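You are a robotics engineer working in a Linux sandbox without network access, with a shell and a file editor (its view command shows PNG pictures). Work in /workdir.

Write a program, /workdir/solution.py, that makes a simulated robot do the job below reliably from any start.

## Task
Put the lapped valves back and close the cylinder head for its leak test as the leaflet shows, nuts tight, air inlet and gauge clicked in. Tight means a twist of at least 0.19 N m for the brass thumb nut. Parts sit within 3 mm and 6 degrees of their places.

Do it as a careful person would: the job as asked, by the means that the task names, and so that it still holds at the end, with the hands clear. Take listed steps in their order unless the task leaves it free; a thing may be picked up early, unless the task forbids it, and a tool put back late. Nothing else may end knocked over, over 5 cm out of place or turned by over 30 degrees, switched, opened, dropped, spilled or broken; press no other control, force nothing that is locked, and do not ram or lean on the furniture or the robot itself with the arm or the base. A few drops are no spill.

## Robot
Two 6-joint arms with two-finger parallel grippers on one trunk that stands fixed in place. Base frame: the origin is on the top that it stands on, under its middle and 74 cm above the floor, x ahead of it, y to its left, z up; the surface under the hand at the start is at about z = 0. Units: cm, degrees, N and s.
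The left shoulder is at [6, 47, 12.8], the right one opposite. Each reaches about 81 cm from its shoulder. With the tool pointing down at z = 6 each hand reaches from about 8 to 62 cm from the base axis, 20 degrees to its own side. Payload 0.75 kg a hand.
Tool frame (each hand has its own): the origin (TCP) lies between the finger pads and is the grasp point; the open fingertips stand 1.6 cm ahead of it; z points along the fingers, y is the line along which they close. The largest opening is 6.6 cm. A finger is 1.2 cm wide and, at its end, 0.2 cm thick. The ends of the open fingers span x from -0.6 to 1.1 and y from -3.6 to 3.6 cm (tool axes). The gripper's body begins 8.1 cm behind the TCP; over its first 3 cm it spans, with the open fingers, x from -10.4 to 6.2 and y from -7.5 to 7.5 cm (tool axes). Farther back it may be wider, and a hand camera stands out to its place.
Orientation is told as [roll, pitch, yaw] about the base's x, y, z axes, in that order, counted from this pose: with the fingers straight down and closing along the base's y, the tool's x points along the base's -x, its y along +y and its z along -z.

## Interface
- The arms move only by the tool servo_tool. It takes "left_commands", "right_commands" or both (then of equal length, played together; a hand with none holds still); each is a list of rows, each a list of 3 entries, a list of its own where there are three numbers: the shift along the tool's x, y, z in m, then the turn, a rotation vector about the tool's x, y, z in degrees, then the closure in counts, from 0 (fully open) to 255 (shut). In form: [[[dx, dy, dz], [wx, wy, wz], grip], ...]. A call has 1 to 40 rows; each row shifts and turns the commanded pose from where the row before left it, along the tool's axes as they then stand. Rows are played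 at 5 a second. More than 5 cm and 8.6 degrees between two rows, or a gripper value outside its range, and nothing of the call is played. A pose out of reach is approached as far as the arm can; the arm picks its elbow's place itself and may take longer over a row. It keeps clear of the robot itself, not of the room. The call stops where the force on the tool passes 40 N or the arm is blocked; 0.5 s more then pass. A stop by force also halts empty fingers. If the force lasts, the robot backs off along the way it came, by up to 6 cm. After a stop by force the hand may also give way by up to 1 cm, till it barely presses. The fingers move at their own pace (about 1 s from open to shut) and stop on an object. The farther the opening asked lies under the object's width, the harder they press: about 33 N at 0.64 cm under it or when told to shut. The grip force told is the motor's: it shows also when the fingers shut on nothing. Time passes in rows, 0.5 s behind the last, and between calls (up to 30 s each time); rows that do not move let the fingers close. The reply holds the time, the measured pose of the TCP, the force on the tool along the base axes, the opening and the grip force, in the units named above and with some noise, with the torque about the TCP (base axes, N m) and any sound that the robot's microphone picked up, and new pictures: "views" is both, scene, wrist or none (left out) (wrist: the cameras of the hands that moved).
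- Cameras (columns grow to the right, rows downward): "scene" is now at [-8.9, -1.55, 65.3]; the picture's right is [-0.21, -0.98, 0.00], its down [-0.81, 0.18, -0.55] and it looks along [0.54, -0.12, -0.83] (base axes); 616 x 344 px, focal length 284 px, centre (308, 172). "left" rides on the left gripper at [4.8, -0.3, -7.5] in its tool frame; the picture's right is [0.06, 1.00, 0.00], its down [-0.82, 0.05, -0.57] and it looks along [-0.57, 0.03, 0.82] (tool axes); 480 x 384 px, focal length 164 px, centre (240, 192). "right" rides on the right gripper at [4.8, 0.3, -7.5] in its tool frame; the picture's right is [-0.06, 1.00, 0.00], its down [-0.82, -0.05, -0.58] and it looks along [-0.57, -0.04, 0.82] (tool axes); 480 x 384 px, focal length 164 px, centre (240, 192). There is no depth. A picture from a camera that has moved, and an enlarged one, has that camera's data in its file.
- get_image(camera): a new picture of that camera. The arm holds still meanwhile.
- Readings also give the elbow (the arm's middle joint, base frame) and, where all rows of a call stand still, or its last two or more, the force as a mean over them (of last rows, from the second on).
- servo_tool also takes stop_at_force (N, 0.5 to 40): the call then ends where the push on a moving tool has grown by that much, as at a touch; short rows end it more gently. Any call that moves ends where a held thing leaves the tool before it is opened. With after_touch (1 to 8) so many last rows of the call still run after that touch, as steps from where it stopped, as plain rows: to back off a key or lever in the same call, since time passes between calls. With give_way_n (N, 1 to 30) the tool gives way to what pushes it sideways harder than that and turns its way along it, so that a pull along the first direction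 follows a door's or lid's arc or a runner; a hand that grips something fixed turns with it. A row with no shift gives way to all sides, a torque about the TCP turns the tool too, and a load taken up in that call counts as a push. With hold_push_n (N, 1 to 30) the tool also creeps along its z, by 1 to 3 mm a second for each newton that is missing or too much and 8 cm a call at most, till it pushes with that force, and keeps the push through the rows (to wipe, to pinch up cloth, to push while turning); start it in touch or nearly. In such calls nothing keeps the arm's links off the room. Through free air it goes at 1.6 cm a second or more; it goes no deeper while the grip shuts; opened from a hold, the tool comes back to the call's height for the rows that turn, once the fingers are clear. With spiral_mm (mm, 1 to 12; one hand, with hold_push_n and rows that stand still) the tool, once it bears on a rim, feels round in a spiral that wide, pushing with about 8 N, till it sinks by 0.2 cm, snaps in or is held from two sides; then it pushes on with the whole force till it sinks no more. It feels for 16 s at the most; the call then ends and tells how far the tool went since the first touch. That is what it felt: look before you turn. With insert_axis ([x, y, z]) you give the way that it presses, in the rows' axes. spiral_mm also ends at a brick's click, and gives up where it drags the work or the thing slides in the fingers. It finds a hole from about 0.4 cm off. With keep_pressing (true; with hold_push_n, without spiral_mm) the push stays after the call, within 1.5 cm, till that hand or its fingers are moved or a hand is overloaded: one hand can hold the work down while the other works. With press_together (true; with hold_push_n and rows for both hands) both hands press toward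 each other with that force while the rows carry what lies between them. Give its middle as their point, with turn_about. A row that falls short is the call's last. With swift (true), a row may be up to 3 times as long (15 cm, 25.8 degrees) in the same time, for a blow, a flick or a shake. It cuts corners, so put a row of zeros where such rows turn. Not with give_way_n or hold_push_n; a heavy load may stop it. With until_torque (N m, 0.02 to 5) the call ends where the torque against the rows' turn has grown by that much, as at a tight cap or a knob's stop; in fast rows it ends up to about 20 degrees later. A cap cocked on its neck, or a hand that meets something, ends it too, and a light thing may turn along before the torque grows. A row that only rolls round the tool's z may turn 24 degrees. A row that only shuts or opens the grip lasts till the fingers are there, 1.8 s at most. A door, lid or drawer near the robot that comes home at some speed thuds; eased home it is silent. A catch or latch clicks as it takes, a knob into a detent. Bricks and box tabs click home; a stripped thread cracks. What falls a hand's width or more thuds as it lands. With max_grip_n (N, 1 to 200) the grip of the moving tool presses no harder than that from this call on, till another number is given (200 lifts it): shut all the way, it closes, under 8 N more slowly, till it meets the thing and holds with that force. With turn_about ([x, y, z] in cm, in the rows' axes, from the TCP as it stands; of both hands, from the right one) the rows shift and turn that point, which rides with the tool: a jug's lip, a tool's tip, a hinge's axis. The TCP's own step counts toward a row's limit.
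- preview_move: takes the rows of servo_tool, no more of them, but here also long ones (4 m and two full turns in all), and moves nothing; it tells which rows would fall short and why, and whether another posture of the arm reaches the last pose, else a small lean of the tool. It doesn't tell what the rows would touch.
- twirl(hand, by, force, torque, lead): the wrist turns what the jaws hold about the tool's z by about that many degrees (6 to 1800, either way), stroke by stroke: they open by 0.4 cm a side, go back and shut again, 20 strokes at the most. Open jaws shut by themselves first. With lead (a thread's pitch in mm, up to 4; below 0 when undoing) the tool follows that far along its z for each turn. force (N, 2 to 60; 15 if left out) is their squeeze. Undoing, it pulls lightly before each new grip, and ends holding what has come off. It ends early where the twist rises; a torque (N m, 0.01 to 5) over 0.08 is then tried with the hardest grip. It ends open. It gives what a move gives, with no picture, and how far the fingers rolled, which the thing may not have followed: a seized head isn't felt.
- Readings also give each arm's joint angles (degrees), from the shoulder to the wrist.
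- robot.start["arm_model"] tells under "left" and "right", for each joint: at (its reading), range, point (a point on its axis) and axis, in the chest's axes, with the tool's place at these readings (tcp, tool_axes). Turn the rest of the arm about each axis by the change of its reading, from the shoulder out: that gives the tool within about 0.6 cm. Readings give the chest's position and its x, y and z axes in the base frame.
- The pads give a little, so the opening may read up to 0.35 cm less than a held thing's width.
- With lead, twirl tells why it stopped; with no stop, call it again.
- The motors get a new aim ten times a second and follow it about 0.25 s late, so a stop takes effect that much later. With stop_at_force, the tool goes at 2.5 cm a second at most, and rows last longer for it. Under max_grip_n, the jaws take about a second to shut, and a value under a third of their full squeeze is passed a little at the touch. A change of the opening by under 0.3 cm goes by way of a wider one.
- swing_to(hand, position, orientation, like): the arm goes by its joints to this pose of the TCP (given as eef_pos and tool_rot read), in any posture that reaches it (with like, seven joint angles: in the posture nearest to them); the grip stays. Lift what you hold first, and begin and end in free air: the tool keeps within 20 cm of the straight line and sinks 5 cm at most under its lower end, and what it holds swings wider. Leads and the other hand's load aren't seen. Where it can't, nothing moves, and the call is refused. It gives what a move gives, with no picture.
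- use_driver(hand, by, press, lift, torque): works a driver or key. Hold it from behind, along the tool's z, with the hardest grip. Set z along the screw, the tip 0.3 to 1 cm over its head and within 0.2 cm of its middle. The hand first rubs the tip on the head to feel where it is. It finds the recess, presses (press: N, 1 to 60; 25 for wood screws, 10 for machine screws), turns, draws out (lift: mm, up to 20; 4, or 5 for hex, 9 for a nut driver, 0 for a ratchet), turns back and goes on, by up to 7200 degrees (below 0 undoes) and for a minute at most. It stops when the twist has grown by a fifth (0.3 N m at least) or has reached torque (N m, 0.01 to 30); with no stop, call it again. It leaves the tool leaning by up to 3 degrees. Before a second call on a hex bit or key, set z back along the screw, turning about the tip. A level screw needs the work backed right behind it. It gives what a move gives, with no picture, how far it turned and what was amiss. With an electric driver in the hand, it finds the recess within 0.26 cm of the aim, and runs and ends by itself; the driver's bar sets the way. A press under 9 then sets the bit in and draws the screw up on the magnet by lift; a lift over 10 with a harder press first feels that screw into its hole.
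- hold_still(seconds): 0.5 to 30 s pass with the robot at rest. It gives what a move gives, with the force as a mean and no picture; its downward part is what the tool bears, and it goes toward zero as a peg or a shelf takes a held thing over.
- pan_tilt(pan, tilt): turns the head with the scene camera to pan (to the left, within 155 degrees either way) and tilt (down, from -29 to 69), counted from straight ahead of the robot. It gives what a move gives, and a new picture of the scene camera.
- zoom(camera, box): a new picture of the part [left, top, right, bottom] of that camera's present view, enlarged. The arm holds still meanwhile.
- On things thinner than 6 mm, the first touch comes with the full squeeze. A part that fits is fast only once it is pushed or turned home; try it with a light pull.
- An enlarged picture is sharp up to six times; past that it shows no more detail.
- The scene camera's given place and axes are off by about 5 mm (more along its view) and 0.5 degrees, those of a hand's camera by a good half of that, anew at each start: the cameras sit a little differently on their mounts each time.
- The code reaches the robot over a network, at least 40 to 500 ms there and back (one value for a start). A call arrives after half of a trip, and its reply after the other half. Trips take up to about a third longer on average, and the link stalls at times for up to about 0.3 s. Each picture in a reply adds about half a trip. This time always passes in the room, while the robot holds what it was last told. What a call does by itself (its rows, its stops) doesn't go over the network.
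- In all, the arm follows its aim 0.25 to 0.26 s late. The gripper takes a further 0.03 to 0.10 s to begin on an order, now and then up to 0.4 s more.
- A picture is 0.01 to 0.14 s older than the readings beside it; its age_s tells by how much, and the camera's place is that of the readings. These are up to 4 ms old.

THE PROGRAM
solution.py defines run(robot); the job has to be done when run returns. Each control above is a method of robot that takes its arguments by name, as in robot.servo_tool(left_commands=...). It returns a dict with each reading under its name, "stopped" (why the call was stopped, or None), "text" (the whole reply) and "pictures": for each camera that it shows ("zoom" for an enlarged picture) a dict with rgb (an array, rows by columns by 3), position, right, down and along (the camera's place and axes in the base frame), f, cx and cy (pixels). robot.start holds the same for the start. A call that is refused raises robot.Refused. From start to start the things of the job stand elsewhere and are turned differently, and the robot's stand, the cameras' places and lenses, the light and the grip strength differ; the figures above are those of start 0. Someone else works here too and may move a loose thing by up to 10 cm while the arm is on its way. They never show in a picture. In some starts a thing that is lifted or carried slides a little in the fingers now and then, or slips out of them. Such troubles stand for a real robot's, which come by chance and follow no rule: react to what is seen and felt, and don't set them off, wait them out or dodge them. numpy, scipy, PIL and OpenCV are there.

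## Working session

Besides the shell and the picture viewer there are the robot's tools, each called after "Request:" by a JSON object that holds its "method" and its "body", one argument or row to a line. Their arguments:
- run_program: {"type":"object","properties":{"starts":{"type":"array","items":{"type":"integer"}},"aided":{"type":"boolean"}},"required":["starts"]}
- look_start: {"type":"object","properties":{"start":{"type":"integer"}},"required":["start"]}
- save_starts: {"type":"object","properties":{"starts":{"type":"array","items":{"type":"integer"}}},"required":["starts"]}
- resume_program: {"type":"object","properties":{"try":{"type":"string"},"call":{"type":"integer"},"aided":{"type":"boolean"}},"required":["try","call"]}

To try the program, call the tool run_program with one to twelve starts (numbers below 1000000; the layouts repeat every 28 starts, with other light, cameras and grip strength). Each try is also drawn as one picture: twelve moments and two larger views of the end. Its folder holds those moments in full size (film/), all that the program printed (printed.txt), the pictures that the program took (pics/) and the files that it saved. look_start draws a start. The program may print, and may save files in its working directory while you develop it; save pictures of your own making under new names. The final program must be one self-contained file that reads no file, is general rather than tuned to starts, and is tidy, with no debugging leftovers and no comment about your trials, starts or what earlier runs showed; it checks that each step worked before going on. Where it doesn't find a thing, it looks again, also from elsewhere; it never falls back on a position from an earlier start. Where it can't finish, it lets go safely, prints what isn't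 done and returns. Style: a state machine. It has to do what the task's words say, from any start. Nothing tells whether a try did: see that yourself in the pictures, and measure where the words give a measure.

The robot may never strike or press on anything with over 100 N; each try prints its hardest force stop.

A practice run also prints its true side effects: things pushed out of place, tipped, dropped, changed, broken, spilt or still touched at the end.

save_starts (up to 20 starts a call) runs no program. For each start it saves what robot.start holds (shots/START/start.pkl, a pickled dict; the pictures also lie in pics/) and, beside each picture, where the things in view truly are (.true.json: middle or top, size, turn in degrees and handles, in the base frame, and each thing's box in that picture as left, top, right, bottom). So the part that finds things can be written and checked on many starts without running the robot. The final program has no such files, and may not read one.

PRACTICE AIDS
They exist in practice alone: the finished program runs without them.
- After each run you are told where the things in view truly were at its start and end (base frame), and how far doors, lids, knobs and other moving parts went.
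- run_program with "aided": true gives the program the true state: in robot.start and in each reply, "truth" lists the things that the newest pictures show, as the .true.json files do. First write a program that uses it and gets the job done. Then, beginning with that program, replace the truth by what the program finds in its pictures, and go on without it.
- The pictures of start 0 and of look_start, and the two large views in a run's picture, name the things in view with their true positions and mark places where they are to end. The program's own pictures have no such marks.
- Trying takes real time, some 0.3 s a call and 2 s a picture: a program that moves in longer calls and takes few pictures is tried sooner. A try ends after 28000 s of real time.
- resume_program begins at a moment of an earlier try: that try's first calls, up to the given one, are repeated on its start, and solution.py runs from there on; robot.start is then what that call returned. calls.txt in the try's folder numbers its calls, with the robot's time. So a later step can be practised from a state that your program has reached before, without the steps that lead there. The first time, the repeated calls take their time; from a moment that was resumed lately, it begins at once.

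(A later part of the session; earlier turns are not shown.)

```bash
cd /workdir; cat src/40_models.py src/45_gripper.py src/50_kinds.py src/55_bench.py
```

```text
# --------------------------------------------------------------------------------------------
# The cylinder head. Its frame: the origin on the deck in the middle of the chamber, y toward
# the chain tunnel.
# --------------------------------------------------------------------------------------------

DECK_HEIGHT = 10.2
DOWEL_STUDS = [(-2.7, -2.9), (3.3, 3.3)]
PLAIN_STUDS = [(-2.7, 3.5), (3.3, -2.6)]
STUDS = DOWEL_STUDS + PLAIN_STUDS
STUD_TOP = 2.6
STUD = Lathe([(0.386, 0), (0.386, STUD_TOP - 0.09), (0.297, STUD_TOP)], [(0.297, STUD_TOP)], pitch=0.25)
DECK = Lines(
    [ring([0, 0, 0], 2.738, 1, 0.25), ring([3.992, 7.799, 0], 0.309, 1)]
    + [ring([x, y, 0], 0.698) for x, y in DOWEL_STUDS] + [ring([x, y, 0], 0.466) for x, y in PLAIN_STUDS]
    + [stroke([*a, 0], [*b, 0], 1, 0.25, 0.45) for a, b in [
        ((-4.685, 5.119), (4.277, 5.119)), ((4.277, 5.119), (4.277, 6.681)),
        ((4.277, 6.681), (-4.685, 6.681)), ((-4.685, 6.681), (-4.685, 5.119))]]
    + [stroke([*a, 0], [*b, 0], 0, 0.3) for a, b in [
        ((5.246, 7.335), (4.641, -2.249)), ((-3.947, -2.836), (-4.293, 3.13)), ((-4.792, 7.452), (1.565, 7.787)),
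        ((-5.612, 4.89), (-5.612, 6.553)), ((0, -3.518), (-2.054, -4.213)), ((1.076, -3.466), (2.543, -3.945))]])
BARE_DECK = [(4.3, 0.5, 0), (-3.5, 0.5, 0), (0, 4.2, 0), (2, 4.3, 0), (-2, 7.2, 0), (-1, 7.2, 0), (1, 7.2, 0)]
HEAD = Group([DECK] + [(STUD, pose([x, y, 0])) for x, y in STUDS])
CASTING = Group([box(-5.8, 5.4, -4.4, 8.3, -DECK_HEIGHT, 0), box(-6.0, 6.0, -6.4, 9.3, -DECK_HEIGHT, -1.4),
                 box(-7.5, 7.5, -7.8, 10.8, -DECK_HEIGHT, -9.0), box(-8.4, 9.4, 1.4, 3.1, -3.1, -1.9),
                 box(0, 8.8, -2.9, -2.0, -2.9, -2.0), box(-8.4, 0, -2.9, -1.9, -5.9, -5.0)])

# --------------------------------------------------------------------------------------------
# The parts. The origin of each is in the middle of its foot, with z up as it sits when fitted;
# seal and plate have the head's x and y.
# --------------------------------------------------------------------------------------------


def valve_shape(r):
    profile = [(0.245, 0), (0.245, 5.5), (0.31, 5.9), (0.44, 6.2), (r - 0.2, 6.44), (r, 6.65), (r, 6.8)]
    return Lathe(profile, [(0.22, 0), (0.245, 5.0), (r - 0.2, 6.44), (r, 6.65), (r, 6.8)], 0.12)


LARGE_VALVE, SMALL_VALVE = valve_shape(1.245), valve_shape(1.045)
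DOWEL = Lathe([(0.595, 0), (0.595, 2)], [(0.595, 0), (0.595, 2), (0.44, 2, 1), (0.44, 0, -1)], 0.1)
NUT = Lathe([(0.85, 0), (0.85, 1.7), (1.2, 1.7), (1.2, 3.1), (1.11, 3.2)], [(0.85, 0), (1.2, 1.7), (1.11, 3.2)])
INLET = Lathe([(0.445, 0), (0.445, 1.15), (0.695, 1.15), (0.695, 3.1), (0.37, 3.1), (0.37, 4.3)],
              [(0.445, 0), (0.695, 1.15), (0.695, 3.1), (0.37, 3.1), (0.37, 4.3)], 0.1)
GAUGE = Lathe([(0.45, 0), (0.45, 1.15), (0.62, 1.15), (0.62, 2.9), (2.1, 2.9), (2.1, 4.86), (1.875, 5)],
              [(0.45, 0), (0.62, 1.15), (2.1, 2.9), (2.1, 4.86), (1.875, 5, -1)])
COVER_OUTLINE = [(-4.1, -4.2), (4.6, -4.2), (4.6, 4.7), (1.2, 6.6), (-0.8, 6.6), (-4.1, 4.7)]
PORTS = [(0.2, -1.7), (0.2, 1.7)]
SEAL = Slab(COVER_OUTLINE, 0, 0.3, [(x, y, 0.645) for x, y in DOWEL_STUDS] + [(x, y, 0.455) for x, y in PLAIN_STUDS]
            + [(0, 0, 2.67)], trim=0.6)
PLATE = Group([Slab(COVER_OUTLINE, 0, 1.2, [(x, y, 0.66) for x, y in DOWEL_STUDS]
                    + [(x, y, 0.48) for x, y in PLAIN_STUDS], trim=0.6),
               box(-0.88, 1.29, -2.79, 2.79, 1.2, 2.8, holes=[(x, y, 0.58) for x, y in PORTS], trim=0.3)])

PEG = Lathe([(0.34, 0), (0.34, 0.65)], [(0.3, 0.65)], 0.3)
NUT_BOARD = Group([box(-6.8, 2.8, -7.1, 7.1, 0, 0.8, pitch=0.5),
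                   box(2.8, 6.8, -7.1, 7.1, 0, 1.7, holes=[(4.8, 1.6, 0.5), (4.8, -4.4, 0.5)], pitch=0.5)]
                  + [(PEG, pose([x, y, 0.8])) for x, y in [(-4.6, -5.1), (-4.6, 0), (-4.6, 5.1), (0.4, 5.1)]])
VALVE_BLOCK = Group([box(-4.35, 0.75, -6, 6, 0, 0.8, pitch=0.5),
                     box(0.75, 4.35, -6, 6, 0, 3.2, holes=[(2.55, 3, 0.3), (2.55, -3, 0.3)], pitch=0.5)]
                    + [(PEG, pose([-2.25, y, 0.8])) for y in (-3, 3)])
ROLLER_BOARD = Group([box(-11.9, 11.9, -6.6, 6.6, 0, 0.6, pitch=0.5)]
                     + [box(x - 1, x + 1, y - 0.75, y + 0.75, 0.6, 2.6, pitch=1.5) for x in (-9, 0, 9) for y in (-4.4, 0, 4.4)])
BULB = Lathe([(0.9, 0), (0.9, 4.0), (0.4, 4.7)], [(0.4, 4.7)], 0.6)
RIVET = Lathe([(0.8, 0), (0.8, 3.0)], [(0.8, 3.0)], 0.6)
BULB_BOARD = Group([box(-7.85, 3.85, -4.85, 4.85, 0, 0.5, pitch=0.4), box(3.85, 7.85, -4.85, 4.85, 0, 1.65, pitch=0.4)],
                   [(shape, pose([x, y, z])) for shape, x, z in [(BULB, -5.4, 0.5), (BULB, 0.1, 0.5), (RIVET, 5.8, 0)]
                    for y in (-2.5, 2.5)])
# --------------------------------------------------------------------------------------------
# The gripper, in the tool frame
# --------------------------------------------------------------------------------------------

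PAD_MIDDLE, FINGER_END = 0.3, 1.6
FINGER_SECTIONS = [(1.6, -0.15, 0.87, 0.25), (-3.6, -1.4, 2.35, 2.35), (-5.3, -2.0, 3.7, 2.8), (-8.0, -2.0, 2.6, 2.9)]
HAND_BLOCKS = [((-2.7, 2.7), (-7.7, 7.7), (-11.5, -8.0)), ((2.7, 6.2), (-1.3, 1.3), (-10.0, -7.2)),
               ((-10.4, -2.7), (-2.3, 2.3), (-14.5, -9.0)), ((-3.5, 3.5), (-3.5, 3.5), (-23.0, -11.5))]
FINGER_SHADOWS = [[(-0.15, 0, 1.6), (0.87, 0, 1.6), (0.87, 0.2, 1.6), (2.2, 0, -3.6), (2.2, 2.35, -3.6), (-1.4, 0, -3.6)],
                  [(3.25, 0.6, -5.3), (3.25, 4.5, -5.3), (2.2, 0, -3.6), (-1.4, 0, -3.6), (-2, 0, -8), (-2, 6, -8)]]


def finger_corners(gap, side):
    """The four corners of each section of one finger."""
    return np.array([[[x, side * (gap / 2 + y), z] for x, y in ((x0, 0), (x1, 0), (x1, thick), (x0, thick))]
                     for z, x0, x1, thick in FINGER_SECTIONS])


def finger_skin():
    """Points on the skin of one shut finger, set closer toward its end."""
    corners, points = finger_corners(0, 1), []
    for z in np.r_[np.arange(1.6, -1.7, -0.4), np.arange(-2.3, -8, -0.8)]:
        loop = np.array([np.interp(-z, -corners[:, 0, 2], column) for column in corners.reshape(-1, 12).T])
        loop = loop.reshape(4, 3)
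        points += [loop + t * (np.roll(loop, 1, 0) - loop) for t in (0, 1 / 3, 2 / 3)]
    return np.vstack(points)


def block_points(spans, pitch=1.6):
    axes = [np.linspace(low, high, int((high - low) / pitch) + 2) for low, high in spans]
    points = np.stack(np.meshgrid(*axes), -1).reshape(-1, 3)
    return points[(np.isclose(points, points.min(0)) | np.isclose(points, points.max(0))).any(1)]


FINGER_SKIN = finger_skin()
HAND_POINTS = np.vstack([block_points(spans) for spans in HAND_BLOCKS])


def finger_points(gap):
    finger = FINGER_SKIN + EY * gap / 2
    return np.vstack([finger, finger * [1, -1, 1]])


def finger_marks(gap):
    """The edges of the pads that a hand's own camera sees."""
    lines = [((-0.12, 1.58), (0.84, 1.58)), ((-0.12, 1.58), (-0.65, -1.4)), ((0.84, 1.58), (1.2, 0.1)),
             ((0.43, -0.56), (0.25, -1.6)), ((0.43, -0.56), (0.71, -1.6))]
    return Lines([stroke([a[0], side * gap / 2, a[1]], [b[0], side * gap / 2, b[1]], pitch=0.08, trim=0.08)
                  for a, b in lines for side in (1, -1)])
# --------------------------------------------------------------------------------------------
# Kinds of things and the ways to hold them
# --------------------------------------------------------------------------------------------


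class Hold:
    """A grip: the tool's pose in the thing's frame, the width between the pads, and a cost."""

    def __init__(self, centre, across, lean, depth, width, cost):
        """The pads meet centre, depth cm from their ends; the tool leans from the thing's axis."""
        rotation = turn(EZ * (across - 90)) @ TOOL_DOWN @ turn(EY * lean)
        self.tool = pose(centre - rotation @ [PAD_MIDDLE, 0, FINGER_END - depth], rotation)
        self.centre, self.width, self.cost = centre, width, cost
        self.style = (tuple(centre), lean, depth)


class Kind:
    """A sort of thing.

    grips: (centre, heading of the line between the pads or None for any, width, cost).
    depths: how far the fingers may reach past a grip's centre, the best first.
    """

    def __init__(self, name, shape, tint=None, tilts=(0,), count=1, grips=(), depths=(), best_lean=0):
        self.name, self.shape, self.tint, self.tilts, self.count = name, shape, tint, tilts, count
        self.grips, self.depths, self.best_lean = grips, depths, best_lean
        self.round = isinstance(shape, Lathe)
        self.corners = np.vstack(shape.hulls())
        self.middle = (self.corners.min(0) + self.corners.max(0)) / 2
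        self.radius = float(np.linalg.norm(self.corners - self.middle, axis=1).max())
        cloud = np.random.default_rng(0).uniform(self.corners.min(0), self.corners.max(0), (3000, 3))
        self.inside = cloud[shape.distance(cloud) < -0.08][:24]

    def lying(self, tilt):
        """Its pose on the bench at this tilt, with its middle over the origin."""
        rotation = turn(EY * tilt)
        lowest = (self.corners @ rotation.T)[:, 2].min()
        return pose(-(rotation @ self.middle) * [1, 1, 0] - EZ * lowest, rotation)

    def holds(self, placed):
        """The holds that come from above on a thing that lies like this."""
        up = placed[2, :3]
        level_line = heading(np.cross(EZ, up)) if abs(up[2]) < 0.97 else 0.0
        for centre, across, width, cost in self.grips:
            lines = level_line + np.arange(0, 360, 15) if across is None else (across, across + 180)
            for line in (a for a in lines if abs(level(a) @ up) < 0.55):
                for lean in np.arange(-172.5, 181, 7.5):
                    axis = turn(EZ * (line - 90)) @ TOOL_DOWN @ turn(EY * lean)[:, 2]
                    tilt = angle_between(axis, -up)
                    for rank, depth in enumerate(self.depths if tilt < 57 else ()):
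                        extra = 0.4 * rank + (tilt / 50) ** 2 + 3 * (level(line) @ up) ** 2
                        yield Hold(np.array(centre, float), line, lean, depth, width, cost + extra)


def axis_grips(*grips):
    return [((0, 0, height), None, width, cost) for height, width, cost in grips]


STEEL, PLAIN, WOOD = (0, 180, -1, 0.3), (0, 180, -1, 0.2), (36, 10, 0.33, 0.6)
BRASS, YELLOW, RED, BLUE = (38, 11, 0.54, 2), (43, 10, 0.66, 2), (9, 13, 0.5, 2), (217, 18, 0.38, 2)

LARGE = Kind("large valve", LARGE_VALVE, STEEL, (81.5, 180), 1, axis_grips((6.7, 2.49, 0)), (0.8, 0.55), 57)
SMALL = Kind("small valve", SMALL_VALVE, STEEL, (83, 180), 1, axis_grips((6.7, 2.09, 0)), (0.7, 0.5), 57)
DOWELS = Kind("dowel", DOWEL, STEEL, (0, 90), 2, axis_grips((1.55, 1.2, 0), (1.0, 1.2, 1)), (0.45, 0.3))
SEALS = Kind("seal", SEAL, RED, (0,), 1, [((0.2, 4.63, 0.15), 90, 3.93, 0), ((3.63, 0.4, 0.15), 0, 1.95, 0.5),
                                          ((-3.38, 0.4, 0.15), 0, 1.45, 0.8), ((0, -3.43, 0.15), 90, 1.55, 1.5)], (0.45, 0.1))
PLATES = Kind("plate", PLATE, BLUE, (0,), 1, [((0.2, 0.6, 2.2), 0, 2.17, 0)], (0.65, 0.3))
NUTS = Kind("thumb nut", NUT, BRASS, (0, 90, 180), 4, axis_grips((2.6, 2.4, 0), (0.9, 1.7, 1.5)), (0.55, 0.3))
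INLETS = Kind("air inlet", INLET, YELLOW, (0, 90), 1, axis_grips((2.4, 1.39, 0)), (0.7, 0.45))
GAUGES = Kind("gauge", GAUGE, PLAIN, (0, 60, 90, 180), 1, axis_grips((4.0, 4.2, 0)), (0.8, 0.4))
PARTS = [LARGE, SMALL, DOWELS, SEALS, PLATES, NUTS, INLETS, GAUGES]
BOARDS = [Kind("nut board", NUT_BOARD, WOOD), Kind("valve block", VALVE_BLOCK, WOOD),
          Kind("roller board", ROLLER_BOARD, WOOD), Kind("bulb board", BULB_BOARD, WOOD)]
DECKS, CASTINGS, STUDS_KIND = Kind("deck", HEAD), Kind("cylinder head", CASTING), Kind("stud", STUD)


class Thing:
    def __init__(self, kind, placed, merit=1.0):
        self.kind, self.pose, self.merit = kind, placed, merit

    @property
    def middle(self):
        return apply(self.pose, self.kind.middle)
# --------------------------------------------------------------------------------------------
# The bench: what stands where, and ways for the arms between it
# --------------------------------------------------------------------------------------------

MAST_RADIUS = 5.0
ARM_BASE = Lathe([(11.1, 0), (11.1, 2.0), (7.2, 2.0), (7.2, 9.0), (5.5, 9.0), (5.5, 17.0)], [(11.1, 2)])
MAST = Lathe([(5.5, 0), (5.5, 1.5), (3.6, 1.5), (3.6, 45)], [(5.5, 1.5)])
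LEAFLET_FOOT, LEAFLET_SLOPE, LEAFLET_TOP = 54.6, 0.3, 27.5
UNSEEN_HEIGHT = 6.5


class Bench:
    def __init__(self):
        self.head = None
        self.loose = []
        self.fitted = []

    def fixed(self):
        """The head with all that is on it; fitted things have their poses in the head's frame."""
        return ([Thing(CASTINGS, self.head)] + [Thing(STUDS_KIND, self.head @ pose([x, y, 0])) for x, y in STUDS]
                + [Thing(thing.kind, self.head @ thing.pose) for thing in self.fitted])

    def obstacles(self, without=None):
        return self.fixed() + [thing for thing in self.loose if thing is not without]

    def assembly(self):
        return Group([HEAD] + [(thing.kind.shape, thing.pose) for thing in self.fitted if thing.pose[2, 3] > -3])


def clearance(points, pads, obstacles, floor=0.0, enough=2.5):
    """Least distance from padded points to the bench top, the mast, the leaflets and the obstacles."""
    x, y, z = points.T
    leaflet = corner_distance((LEAFLET_FOOT + LEAFLET_SLOPE * z - x) * 0.95, z - LEAFLET_TOP)
    least = min(enough, (np.minimum.reduce([z - floor, np.hypot(x, y) - MAST_RADIUS, leaflet]) - pads).min())
    for thing in obstacles:
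        near = np.linalg.norm(points - thing.middle, axis=1) - pads < thing.kind.radius + least
        if near.any():
            least = min(least, (thing.kind.shape.distance(apply(inverse(thing.pose), points[near])) - pads[near]).min())
    return float(least)


def arm_clearance(hand, q, gap, obstacles, load=None, floor=0.0):
    """Clearance of the arm at these joint angles; load is a thing with its pose in the tool frame."""
    carried = np.zeros((0, 3)) if load is None else apply(load.pose, load.kind.corners)
    slim, links = np.vstack([finger_points(gap), carried]), hand.links(q)
    points = np.vstack([apply(hand.tool_at(q), np.vstack([slim, HAND_POINTS])), links])
    pads = np.r_[np.zeros(len(slim)), np.full(len(HAND_POINTS), 0.4), np.full(len(links), 3.5)]
    return clearance(points, pads, obstacles, floor)


def raised(hand, q, height):
    """Joint angles on a way up: straight while that is in reach, then by the shoulder."""
    tool, way = hand.tool_at(q), [q]
    for lift in np.arange(2.0, height + 0.1, 2.0):
        upright = hand.joints_for(shifted(tool, EZ * lift))
        if joint_margin(upright) < 4 or np.abs(upright - way[-1]).max() > 12:
            out = np.linalg.norm((tool[:3, 3] - SHOULDERS[hand.side])[:2])
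            upright = way[-1] - np.eye(6)[1] * np.degrees(2.0 / max(out, 20))
            tool = shifted(hand.tool_at(upright), -EZ * lift)
        way.append(upright)
    return way


def between(hand, a, b, pace=4.0):
    """Joint angles from a to b, the tool going by about pace cm from one to the next."""
    sweep_length = np.abs(b - a) @ [0.8, 0.8, 0.6, 0.35, 0.35, 0.0]
    count = int(max(sweep_length * 0.7 / pace, np.abs(b - a)[3:].sum() / 7.5)) + 1
    return list(np.linspace(a, b, count + 1)[1:])


def route(hand, goal, obstacles, load=None):
    """A way in joint angles that rises, crosses over everything and comes down."""
    gap = hand.gap if load is not None else FULL_GAP

    def climb(q):
        way = raised(hand, q, 24)
        free = next((k for k, p in enumerate(way)
                     if arm_clearance(hand, p, gap, obstacles, load, UNSEEN_HEIGHT) > 1.2), len(way) - 1)
        return way, free

    (up, first), (down, last) = climb(hand.q), climb(goal)
    for more in (0, 1, 2, 4, 6, 9, 12):
        a, b = min(first + more, len(up) - 1), min(last + more, len(down) - 1)
        crossing = between(hand, up[a], down[b], 2.5)
        if all(arm_clearance(hand, q, gap, obstacles, load, UNSEEN_HEIGHT - 1) > 1.0 for q in crossing):
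            return up[1:a + 1] + between(hand, up[a], down[b]) + down[:b][::-1]
    folded = [np.r_[q[0], -25, 85, 0, 100, q[5]] for q in (hand.q, goal)]
    stops = [up[first + 1 if first + 1 < len(up) else first]] + folded + [down[min(last + 3, len(down) - 1)]]
    crossing = [q for a, b in zip(stops, stops[1:]) for q in between(hand, a, b)]
    return up[1:first + 2] + crossing + down[:min(last + 3, len(down) - 1)][::-1]
```

```bash
cd /workdir; cat src/60_sight.py src/65_survey.py src/70_find.py src/80_plan.py
```

```text
# --------------------------------------------------------------------------------------------
# Looking with the hands' cameras, and calibrating the arms by it
# --------------------------------------------------------------------------------------------


def zoom_box(lens, camera, points, most=6.0):
    """The part of a camera's picture that takes in these points."""
    size = np.array(lens["rgb"].shape[1::-1], float)
    local = apply(inverse(camera), points)
    pixels = np.clip(lens["f"] * local[:, :2] / np.maximum(local[:, 2:], 0.5) + [lens["cx"], lens["cy"]], 0, size)
    span = size * np.clip((np.ptp(pixels, axis=0) / size).max(), 1 / most, 1)
    corner = np.clip((pixels.min(0) + pixels.max(0) - span) / 2, 0, size - span)
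    return np.r_[corner, np.minimum(corner + span, size)].tolist()


def surround(points, margin):
    return np.vstack([points + margin * step for step in np.vstack([np.eye(3), -np.eye(3)])])


def snapshot(hand, points, most=5.0):
    """A picture of these points by the hand's camera, with the fingers left out."""
    box_ = zoom_box(hand.robot.start["pictures"][hand.side], hand.tool @ hand.mount(), points, most)
    picture = hand.robot.zoom(camera=hand.side, box=box_)["pictures"]["zoom"]
    hand.q = hand.picture_joints(picture)
    view = View(picture, hand.tool @ hand.mount())
    for side, corners in itertools.product((1, -1), FINGER_SHADOWS):
        finger = (corners + EY * max(hand.gap, 0) / 2) * [1, side, 1]
        view.hide(apply(hand.tool, finger), 0.03 * view.scale_at(hand.tool[:3, 3]) + 2)
    return view


def locate(shape, guesses, views, stiffness, radius, count=3):
    """The best fit of a shape within radius cm of one of the guesses, and the share of its edges found."""
    view, starts = views[-1], []
    for guess in guesses:
        pixels = radius * view.scale_at(guess[:3, 3])
        slack = int(np.clip(pixels / 14, 1, 4))
        starts += [(score, start, guess) for score, start in sweep(shape, guess, view, pixels + 2, slack, count)]
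    best = guesses[0], 0.0
    for _, start, guess in sorted(starts, key=lambda entry: -entry[0])[:count + 1]:
        reaches = (2 * slack + 2, 1.5 * slack + 2, 3, 3, 2.5, 2)
        best = max(best, fit(shape, start, views, stiffness, reaches, guess), key=lambda result: result[1])
    return best


def certainty(shape, placed, view, floor):
    """Weights for the six directions of a nudge, by how well the view pins the shape down."""
    offsets, weights, slopes = edge_terms(shape, placed, view, 2)
    weights = weights / (1 + (offsets / 0.8) ** 2) ** 2
    doubt = 1.5 ** 2 * np.linalg.inv(slopes.T @ (weights[:, None] * slopes) + 0.01 * np.eye(6))
    return np.linalg.cholesky(np.linalg.inv(doubt + np.diag(np.repeat(floor, 3)) ** 2)).T


class Calibration:
    """Finds a hand's errors from its camera's views of its own fingers and of the head."""

    SPREAD = np.r_[[1.5, 1.0, 1.0, 2, 2, 2.5], [0.4] * 4, [0.3] * 6, [1.0, 0.5, 0.5]]
    MIDDLE = np.array([0.0, 1.8, 0.5])

    def __init__(self, hand, bench):
        self.hand, self.bench = hand, bench
        self.of_fingers, self.of_head = [], []

    def viewpoints(self, count):
        """Joint angles, as unlike as may be, from which the camera sees the deck."""
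        hand, obstacles = self.hand, self.bench.obstacles()
        target, found = apply(self.bench.head, self.MIDDLE), []
        outward = heading(target - SHOULDERS[hand.side])
        for distance in (17, 22, 28, 35):
            for lean, way, roll in itertools.product((0, 20, 40, 60), range(0, 360, 45), range(0, 360, 30)):
                rotation = turn(level(outward + way) * lean) @ turn(EZ * (outward + roll)) @ TOOL_DOWN
                sight = rotation @ unit([-0.3, 0, 1])
                q = hand.joints_for(pose(target - distance * sight - rotation @ hand.mount()[:3, 3], rotation))
                if (lean or not way) and sight[2] < -0.68 and joint_margin(q) > 8 and abs(q[3]) < 70 and abs(q[5]) < 125:
                    found.append(q)
            if len(found) > 60:
                break
        weights, picked = np.array([2, 2, 2, 1.2, 1.5, 0.4]), []
        while found and len(picked) < count:
            apart = [min(np.linalg.norm((q - p) * weights) for p in picked) if picked else -np.abs(q[3:6:2]).sum()
                     for q in found]
            q = found.pop(int(np.argmax(apart)))
            if arm_clearance(hand, q, FULL_GAP, obstacles) > 2.4:
                picked.append(q)
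        return picked[:1] + sorted(picked[1:], key=lambda q: q[5])

    def see_fingers(self):
        hand, marks = self.hand, finger_marks(self.hand.gap)
        view = snapshot(hand, surround(apply(hand.tool, marks.piece[0]), 0.9))
        view.hidden[3:-3, 3:-3] = 0
        tool, share = locate(marks, [hand.tool], [view], leeway(0.3, 0.4), 0.9)
        if share > 0.45:
            self.of_fingers.append((inverse(view.camera) @ tool, certainty(marks, tool, view, (0.03, 0.5))))
            self.solve()

    def see_head(self):
        hand, head, shape = self.hand, self.bench.head, self.bench.assembly()
        doubt = (3.5, 1.5, 0.8)[min(len(self.of_head), 2)]
        view = snapshot(hand, surround(apply(head, DECK.piece[0]), doubt))
        guesses = [nudged(head, [0, 0, 0, 0, 0, yaw]) for yaw in ((0, -4, 4) if doubt > 3 else (0,))]
        seen, share = locate(shape, guesses, [view], leeway(doubt, 4), doubt)
        seen, share = fit(shape, seen, [view], leeway(1, 4), (6, 4, 3, 2, 2))
        if share > 0.45:
            self.of_head.append((hand.q, inverse(view.camera) @ seen, certainty(shape, seen, view, (0.025, 0.06))))
            self.solve()
        return share

    def misfit(self, errors):
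        hand = self.hand
        mount = hand.mount(errors)
        terms = [weights @ difference(mount @ seen, pose()) for seen, weights in self.of_fingers]
        terms += [weights @ difference(hand.tool_at(q, errors) @ mount @ seen, self.bench.head)
                  for q, seen, weights in self.of_head]
        return np.concatenate([np.arcsinh(term / 4) * 4 for term in terms] + [errors / self.SPREAD])

    def solve(self):
        self.hand.errors = least_squares(self.misfit, self.hand.errors, max_nfev=12).x

    def run(self, count):
        for k, q in enumerate(self.viewpoints(count)):
            self.hand.follow(route(self.hand, q, self.bench.obstacles()))
            if k in (0, 2):
                self.see_fingers()
            self.see_head()
        return len(self.of_head) >= 3
# --------------------------------------------------------------------------------------------
# Overviews: enlarged pictures joined into one that looks straight down
# --------------------------------------------------------------------------------------------

WORK_AREA = (-4.0, 61.0, -68.0, 30.0)
MARGIN = 90
STRAIGHT_DOWN = np.array([-EY, -EX, -EZ]).T


def lens_matrix(picture):
    return np.array([[picture["f"], 0, picture["cx"] - 0.5], [0, picture["f"], picture["cy"] - 0.5], [0, 0, 1]])


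def tiles(lens, camera, area, height, density):
    """Boxes of a camera's picture that cover an area (x0, x1, y0, y1) with density pixels a cm."""
    size = np.array(lens["rgb"].shape[1::-1], float)
    x, y = np.meshgrid(np.linspace(*area[:2], 40), np.linspace(*area[2:], 40))
    local = apply(inverse(camera), np.c_[x.ravel(), y.ravel(), np.full(x.size, height)])
    local = local[local[:, 2] > 1]
    pixels = lens["f"] * local[:, :2] / local[:, 2:] + [lens["cx"], lens["cy"]]
    inside = ((pixels > 0) & (pixels < size)).all(1)
    pixels, depths, boxes = pixels[inside], local[inside, 2], []
    top, bottom = (pixels[:, 1].min(), pixels[:, 1].max()) if len(pixels) else (0, 0)
    while top < bottom - 2:
        depth = depths[np.abs(pixels[:, 1] - top) < size[1] / 4].mean()
        span = size / np.clip(density * depth / lens["f"], 1, 6)
        top = min(top, size[1] - span[1])
        columns = pixels[np.abs(pixels[:, 1] - top - span[1] / 2) < span[1] / 2 + 2, 0]
        count = max(int(np.ceil(np.ptp(columns) / (0.98 * span[0]) - 0.15)), 1)
        middles = (columns.min() + columns.max()) / 2 + (np.arange(count) - (count - 1) / 2) * 0.98 * span[0]
        for left in np.clip(middles - span[0] / 2, 0, size[0] - span[0]):
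            boxes.append([left, top, min(left + span[0], size[0]), min(top + span[1], size[1])])
        top += 0.97 * span[1] if top + span[1] < size[1] else size[1]
    return boxes


def mosaic(pictures, camera, area, height, density):
    """One view, straight down from the camera's place, of an area at this height."""
    eye, size = camera[:3, 3], (int(density * (area[3] - area[2])), int(density * (area[1] - area[0])))
    whole = {"f": density * (eye[2] - height), "cx": density * (area[3] - eye[1]), "cy": density * (area[1] - eye[0])}
    total, weight = np.zeros((size[1], size[0], 3), np.float32), np.zeros((size[1], size[0]), np.float32)
    for picture in pictures:
        warp = lens_matrix(picture) @ camera[:3, :3].T @ STRAIGHT_DOWN @ np.linalg.inv(lens_matrix(whole))
        inner = np.pad(np.ones(np.array(picture["rgb"].shape[:2]) - 2, np.float32), 1)
        rgb, share = (cv2.warpPerspective(image, warp, size, flags=cv2.INTER_LINEAR | cv2.WARP_INVERSE_MAP)
                      for image in (picture["rgb"], inner))
        share = (share > 0.99).astype(np.float32)
        total += rgb * share[..., None]
        weight += share
    whole["rgb"] = np.rint(total / np.maximum(weight, 1)[..., None]).astype(np.uint8)
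    return View(whole, pose(eye, STRAIGHT_DOWN), cv2.dilate((weight == 0).astype(np.uint8), np.ones((7, 7))))


def halved(layers):
    """Maps at half the size, each in one piece, with a margin of nothing all round."""
    small = np.moveaxis(layers[::2, ::2], -1, 0)
    return np.ascontiguousarray(np.pad(small, ((0, 0), (MARGIN, MARGIN), (MARGIN, MARGIN))))


def matches(view, edges, tint, kind, posture, headings):
    """Slide a thing in one posture over a mosaic, patch by patch; the best places as (score, pose)."""
    middle = apply(posture, kind.middle)
    drop = view.eye[2] - middle[2]
    rise = apply(posture, kind.shape.edges(apply(inverse(posture), middle + [-20, 0, 40]))[0])[:, 2].std()
    span = int(np.clip(0.11 * view.f / max(rise, 0.1), 24, 240))
    size, found = np.array(edges.shape[:0:-1]) - 2 * MARGIN, []
    counts = np.ceil(size / span).astype(int)
    half = np.ceil(size / counts / 2).astype(int)
    for cell in itertools.product(*map(range, counts)):
        centre = (2 * np.array(cell) + 1) * half
        (x0, y0), (x1, y1) = centre - half + MARGIN, centre + half + MARGIN
        if (tint[y0:y1, x0:x1] > 0.5).sum() < 4:
            continue
        spot = view.on_plane(2 * centre, middle[2])
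        best, which = np.zeros(2 * half[::-1], np.float32), np.zeros(2 * half[::-1], int)
        poses = [flat(*spot[:2], 0, angle) @ shifted(posture, -middle * [1, 1, 0]) for angle in headings]
        for k, placed in enumerate(poses):
            points, tangents, _ = kind.shape.edges(apply(inverse(placed), view.eye))
            keep = np.linspace(0, len(points) - 1, min(len(points), 64)).astype(int)
            pixels = view.project(apply(placed, points[keep]))
            along = view.project(apply(placed, points[keep] + 0.01 * tangents[keep])) - pixels
            bins = np.rint(np.arctan2(along[:, 0], -along[:, 1]) * View.BINS / np.pi).astype(int) % View.BINS
            score = slid([edges[b] for b in bins], pixels, half)
            score *= 0.2 + slid(itertools.repeat(tint), view.project(apply(placed, kind.inside)), half)
            which[score > best] = k
            np.maximum(best, score, out=best)
        peaks = (best == cv2.dilate(best, np.ones((9, 9)))) & (best > 0.12)
        for y, x in zip(*np.nonzero(peaks)):
            shift = STRAIGHT_DOWN[:, :2] @ ([x, y] - half) * 2 * drop / view.f
            found.append((float(best[y, x]), shifted(poses[which[y, x]], shift)))
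    return found


def slid(maps, pixels, half):
    """The mean of the maps at these pixels, for every shift up to half."""
    total = np.zeros(2 * half[::-1], np.float32)
    for layer, (x, y) in zip(maps, np.rint(pixels / 2).astype(int) + MARGIN - half):
        piece = layer[max(y, 0):y + 2 * half[1], max(x, 0):x + 2 * half[0]]
        if piece.shape == total.shape:
            total += piece
    return total / len(pixels)
# --------------------------------------------------------------------------------------------
# Finding things
# --------------------------------------------------------------------------------------------


def resting(thing, slide, lift=0.08, tip=1.5, swing=8):
    """Stiffness for a thing that may slide and swing on the bench."""
    return leeway((slide, slide, lift), (tip, tip, swing), pose(thing.kind.middle, thing.pose[:3, :3].T))


def tint_map(view, white, tint):
    """How well each pixel has this tint: (hue, its spread, least and most saturation)."""
    if tint not in view.tints:
        rgb = cv2.GaussianBlur((view.rgb / white).astype(np.float32), (0, 0), 1.0)
        hue, saturation, _ = cv2.split(cv2.cvtColor(rgb, cv2.COLOR_RGB2HSV))
        slack = np.minimum.reduce([(tint[1] + 3 - np.abs(wrap(hue - tint[0]))) / 6 if tint[1] < 180 else hue * 0 + 1,
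                                   (saturation - tint[2]) / 0.12 + 0.5, (tint[3] - saturation) / 0.12 + 0.5])
        view.tints[tint] = (np.clip(slack, 0, 1) * (view.hidden == 0)).astype(np.float32)
    return view.tints[tint]


def candidates(view, white, kind):
    """Things of a kind that a mosaic may show, each with its merit."""
    big = kind.radius > 5
    edges = halved(view.response(4 if big else 2))
    tint = halved(cv2.dilate(tint_map(view, white, kind.tint), np.ones((3, 3)))[..., None])[0]
    found = []
    for tilt in kind.tilts:
        step = np.degrees((0.85 if big else 0.55) / kind.radius)
        headings = [0] if kind.round and tilt in (0, 180) else np.arange(0, 360, step) if kind.grips else np.arange(-45, 45, step)
        found += sorted(matches(view, edges, tint, kind, kind.lying(tilt), headings), key=lambda m: -m[0])[:2 * kind.count + 4]
    things = []
    for score, placed in found:
        thing = Thing(kind, placed)
        tip = 0.3 if abs(placed[2, 2]) > 0.99 else 6
        thing.pose, share = fit(kind.shape, placed, [view], resting(thing, 0.6, 1.0 if kind is SEALS else 0.03, tip), (5, 3, 3, 2, 2))
        inside = view.project(apply(thing.pose, kind.inside))
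        shown = view.shows(inside)
        colour = view.lookup(tint_map(view, white, kind.tint), inside[shown]).mean() if shown.any() else 0
        thing.merit = share * min(1, 0.3 + colour) * min(1, shown.mean() / 0.75)
        thing.info = score, share, colour, shown.mean()
        things.append(thing)
    return things


def detect(view, white, kinds, least=0.3):
    """The things of these kinds that a mosaic shows; no two of them share their pixels."""
    taken, things = np.zeros_like(view.hidden), []
    for thing in sorted((t for kind in kinds for t in candidates(view, white, kind)), key=lambda t: -t.merit):
        inside = view.project(apply(thing.pose, thing.kind.inside))
        if thing.merit > least and view.lookup(taken, inside).mean() < 0.4:
            things.append(thing)
            for hull in thing.kind.shape.hulls():
                view.cover(taken, apply(thing.pose, hull), 2)
    return things
# --------------------------------------------------------------------------------------------
# Planning: which hand takes a thing, and how, so that it can also put it in its place
# --------------------------------------------------------------------------------------------


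class Seat:
    """Where a part goes, in the head's frame.

    The other values are heights over that place: where the part is lined up, where it first
    meets what guides it, and how low it must be brought before it may be let go.
    """

    def __init__(self, name, kind, position, hover, entry, enough):
        self.name, self.kind, self.pose = name, kind, pose(position)
        self.hover, self.entry, self.enough = hover, entry, enough


SEATS = ([Seat("large valve", LARGE, (1.35, 0.3, -7.6), 7.4, 4.0, 3.3),
          Seat("small valve", SMALL, (-1.25, 0.3, -7.6), 7.4, 4.0, 3.3)]
         + [Seat(f"dowel {k + 1}", DOWELS, (x, y, -0.7), 3.7, 3.3, 2.4) for k, (x, y) in enumerate(DOWEL_STUDS)]
         + [Seat("seal", SEALS, (0, 0, 0), 3.05, 2.6, 0.7), Seat("plate", PLATES, (0, 0, 0.3), 2.8, 2.3, 0.0)]
         + [Seat(f"thumb nut {k + 1}", NUTS, (x, y, 1.5), 1.5, 1.1, 0.6) for k, (x, y) in enumerate(STUDS)]
         + [Seat("air inlet", INLETS, (*PORTS[0], 1.95), 1.55, 1.15, 0.0),
            Seat("gauge", GAUGES, (*PORTS[1], 1.95), 1.55, 1.15, 0.0)])
LOOK_BACK, READY_BACK = 6.0, 1.5


def backed(tool, distance):
    return tool @ pose([0, 0, -distance])


def open_gap(width):
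    return min(width + 1.4, FULL_GAP)


def passage_cost(hand, stops, obstacles):
    """What it costs to pass through these (tool pose, gap); None where that cannot be done."""
    joints = [hand.joints_for(tool) for tool, _ in stops]
    margin = min(joint_margin(q) for q in joints)
    if margin < 3 or np.abs(np.diff(joints, axis=0)).max(initial=0) > 45:
        return None
    free = 2.5
    for q, (_, gap) in zip(joints, stops):
        free = min(free, arm_clearance(hand, q, gap, obstacles, floor=-0.1))
        if free < 0.12:
            return None
    wrist = (joints[0][3] / 110) ** 2 + (joints[0][5] / 220) ** 2
    return 4 * max(0.7 - free, 0) + 0.2 * max(1.5 - free, 0) + 0.08 * max(15 - margin, 0) + wrist


def take_cost(hand, thing, hold, obstacles):
    tool, gap = thing.pose @ hold.tool, open_gap(hold.width)
    if thing.kind.shape.distance(apply(hold.tool, finger_points(hold.width + 0.5))).min() < 0.08:
        return None
    stops = [(tool, gap), (backed(tool, 1.5), gap), (backed(tool, 3.5), gap), (backed(tool, LOOK_BACK), FULL_GAP),
             (shifted(tool, 2 * EZ), hold.width)]
    return passage_cost(hand, stops, obstacles)


def best_fitting(hand, seat, grip, width, bench):
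    """The cheapest way to seat a part that has the tool at pose grip: (cost, spin, lowest height)."""
    obstacles, best = bench.obstacles(), None
    for spin in range(0, 360, 15) if seat.kind.round else (0,):
        tool = bench.head @ seat.pose @ flat(0, 0, 0, spin) @ grip

        def at(height, gap):
            return shifted(tool, EZ * height), gap

        for lowest in np.linspace(0, seat.enough, int(seat.enough / 0.3) + 1 + (seat.enough > 0)):
            stops = [at(lowest, width + 0.7), at(seat.entry, width), at(seat.hover + 1.5, width),
                     (backed(at(lowest, 0)[0], 2), width + 0.7)]
            cost = passage_cost(hand, stops, obstacles)
            if cost is not None and (best is None or cost + 0.7 * lowest < best[0]):
                best = cost + 0.7 * lowest, spin, lowest
            if cost is not None and cost < 1.5 or best is not None and 0.7 * lowest > best[0]:
                break
    return best


def direct_plan(hands, thing, seat, bench):
    """The cheapest (cost, hand, hold) that takes the thing straight to its seat, or None."""
    obstacles, kind, best, fittings = bench.obstacles(thing), thing.kind, None, {}
    options = [(hold.cost + ((hold.style[1] - kind.best_lean) / 25) ** 2 + (hand.side == "left"), hand, hold)
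               for hold in kind.holds(thing.pose) if abs(hold.style[1]) < 85 for hand in hands]
    for cost, hand, hold in sorted(options, key=lambda option: option[0]):
        if best is not None and cost + min(fitting[0] for fitting in fittings.values() if fitting) >= best[0]:
            break
        key = hand.side, hold.style if kind.round else id(hold)
        taking = take_cost(hand, thing, hold, obstacles) if fittings.get(key, True) else None
        if taking is None:
            continue
        if key not in fittings:
            fittings[key] = best_fitting(hand, seat, hold.tool, hold.width, bench)
        if fittings[key] and (best is None or cost + taking + fittings[key][0] < best[0]):
            best = cost + taking + fittings[key][0], hand, hold
    return best
```

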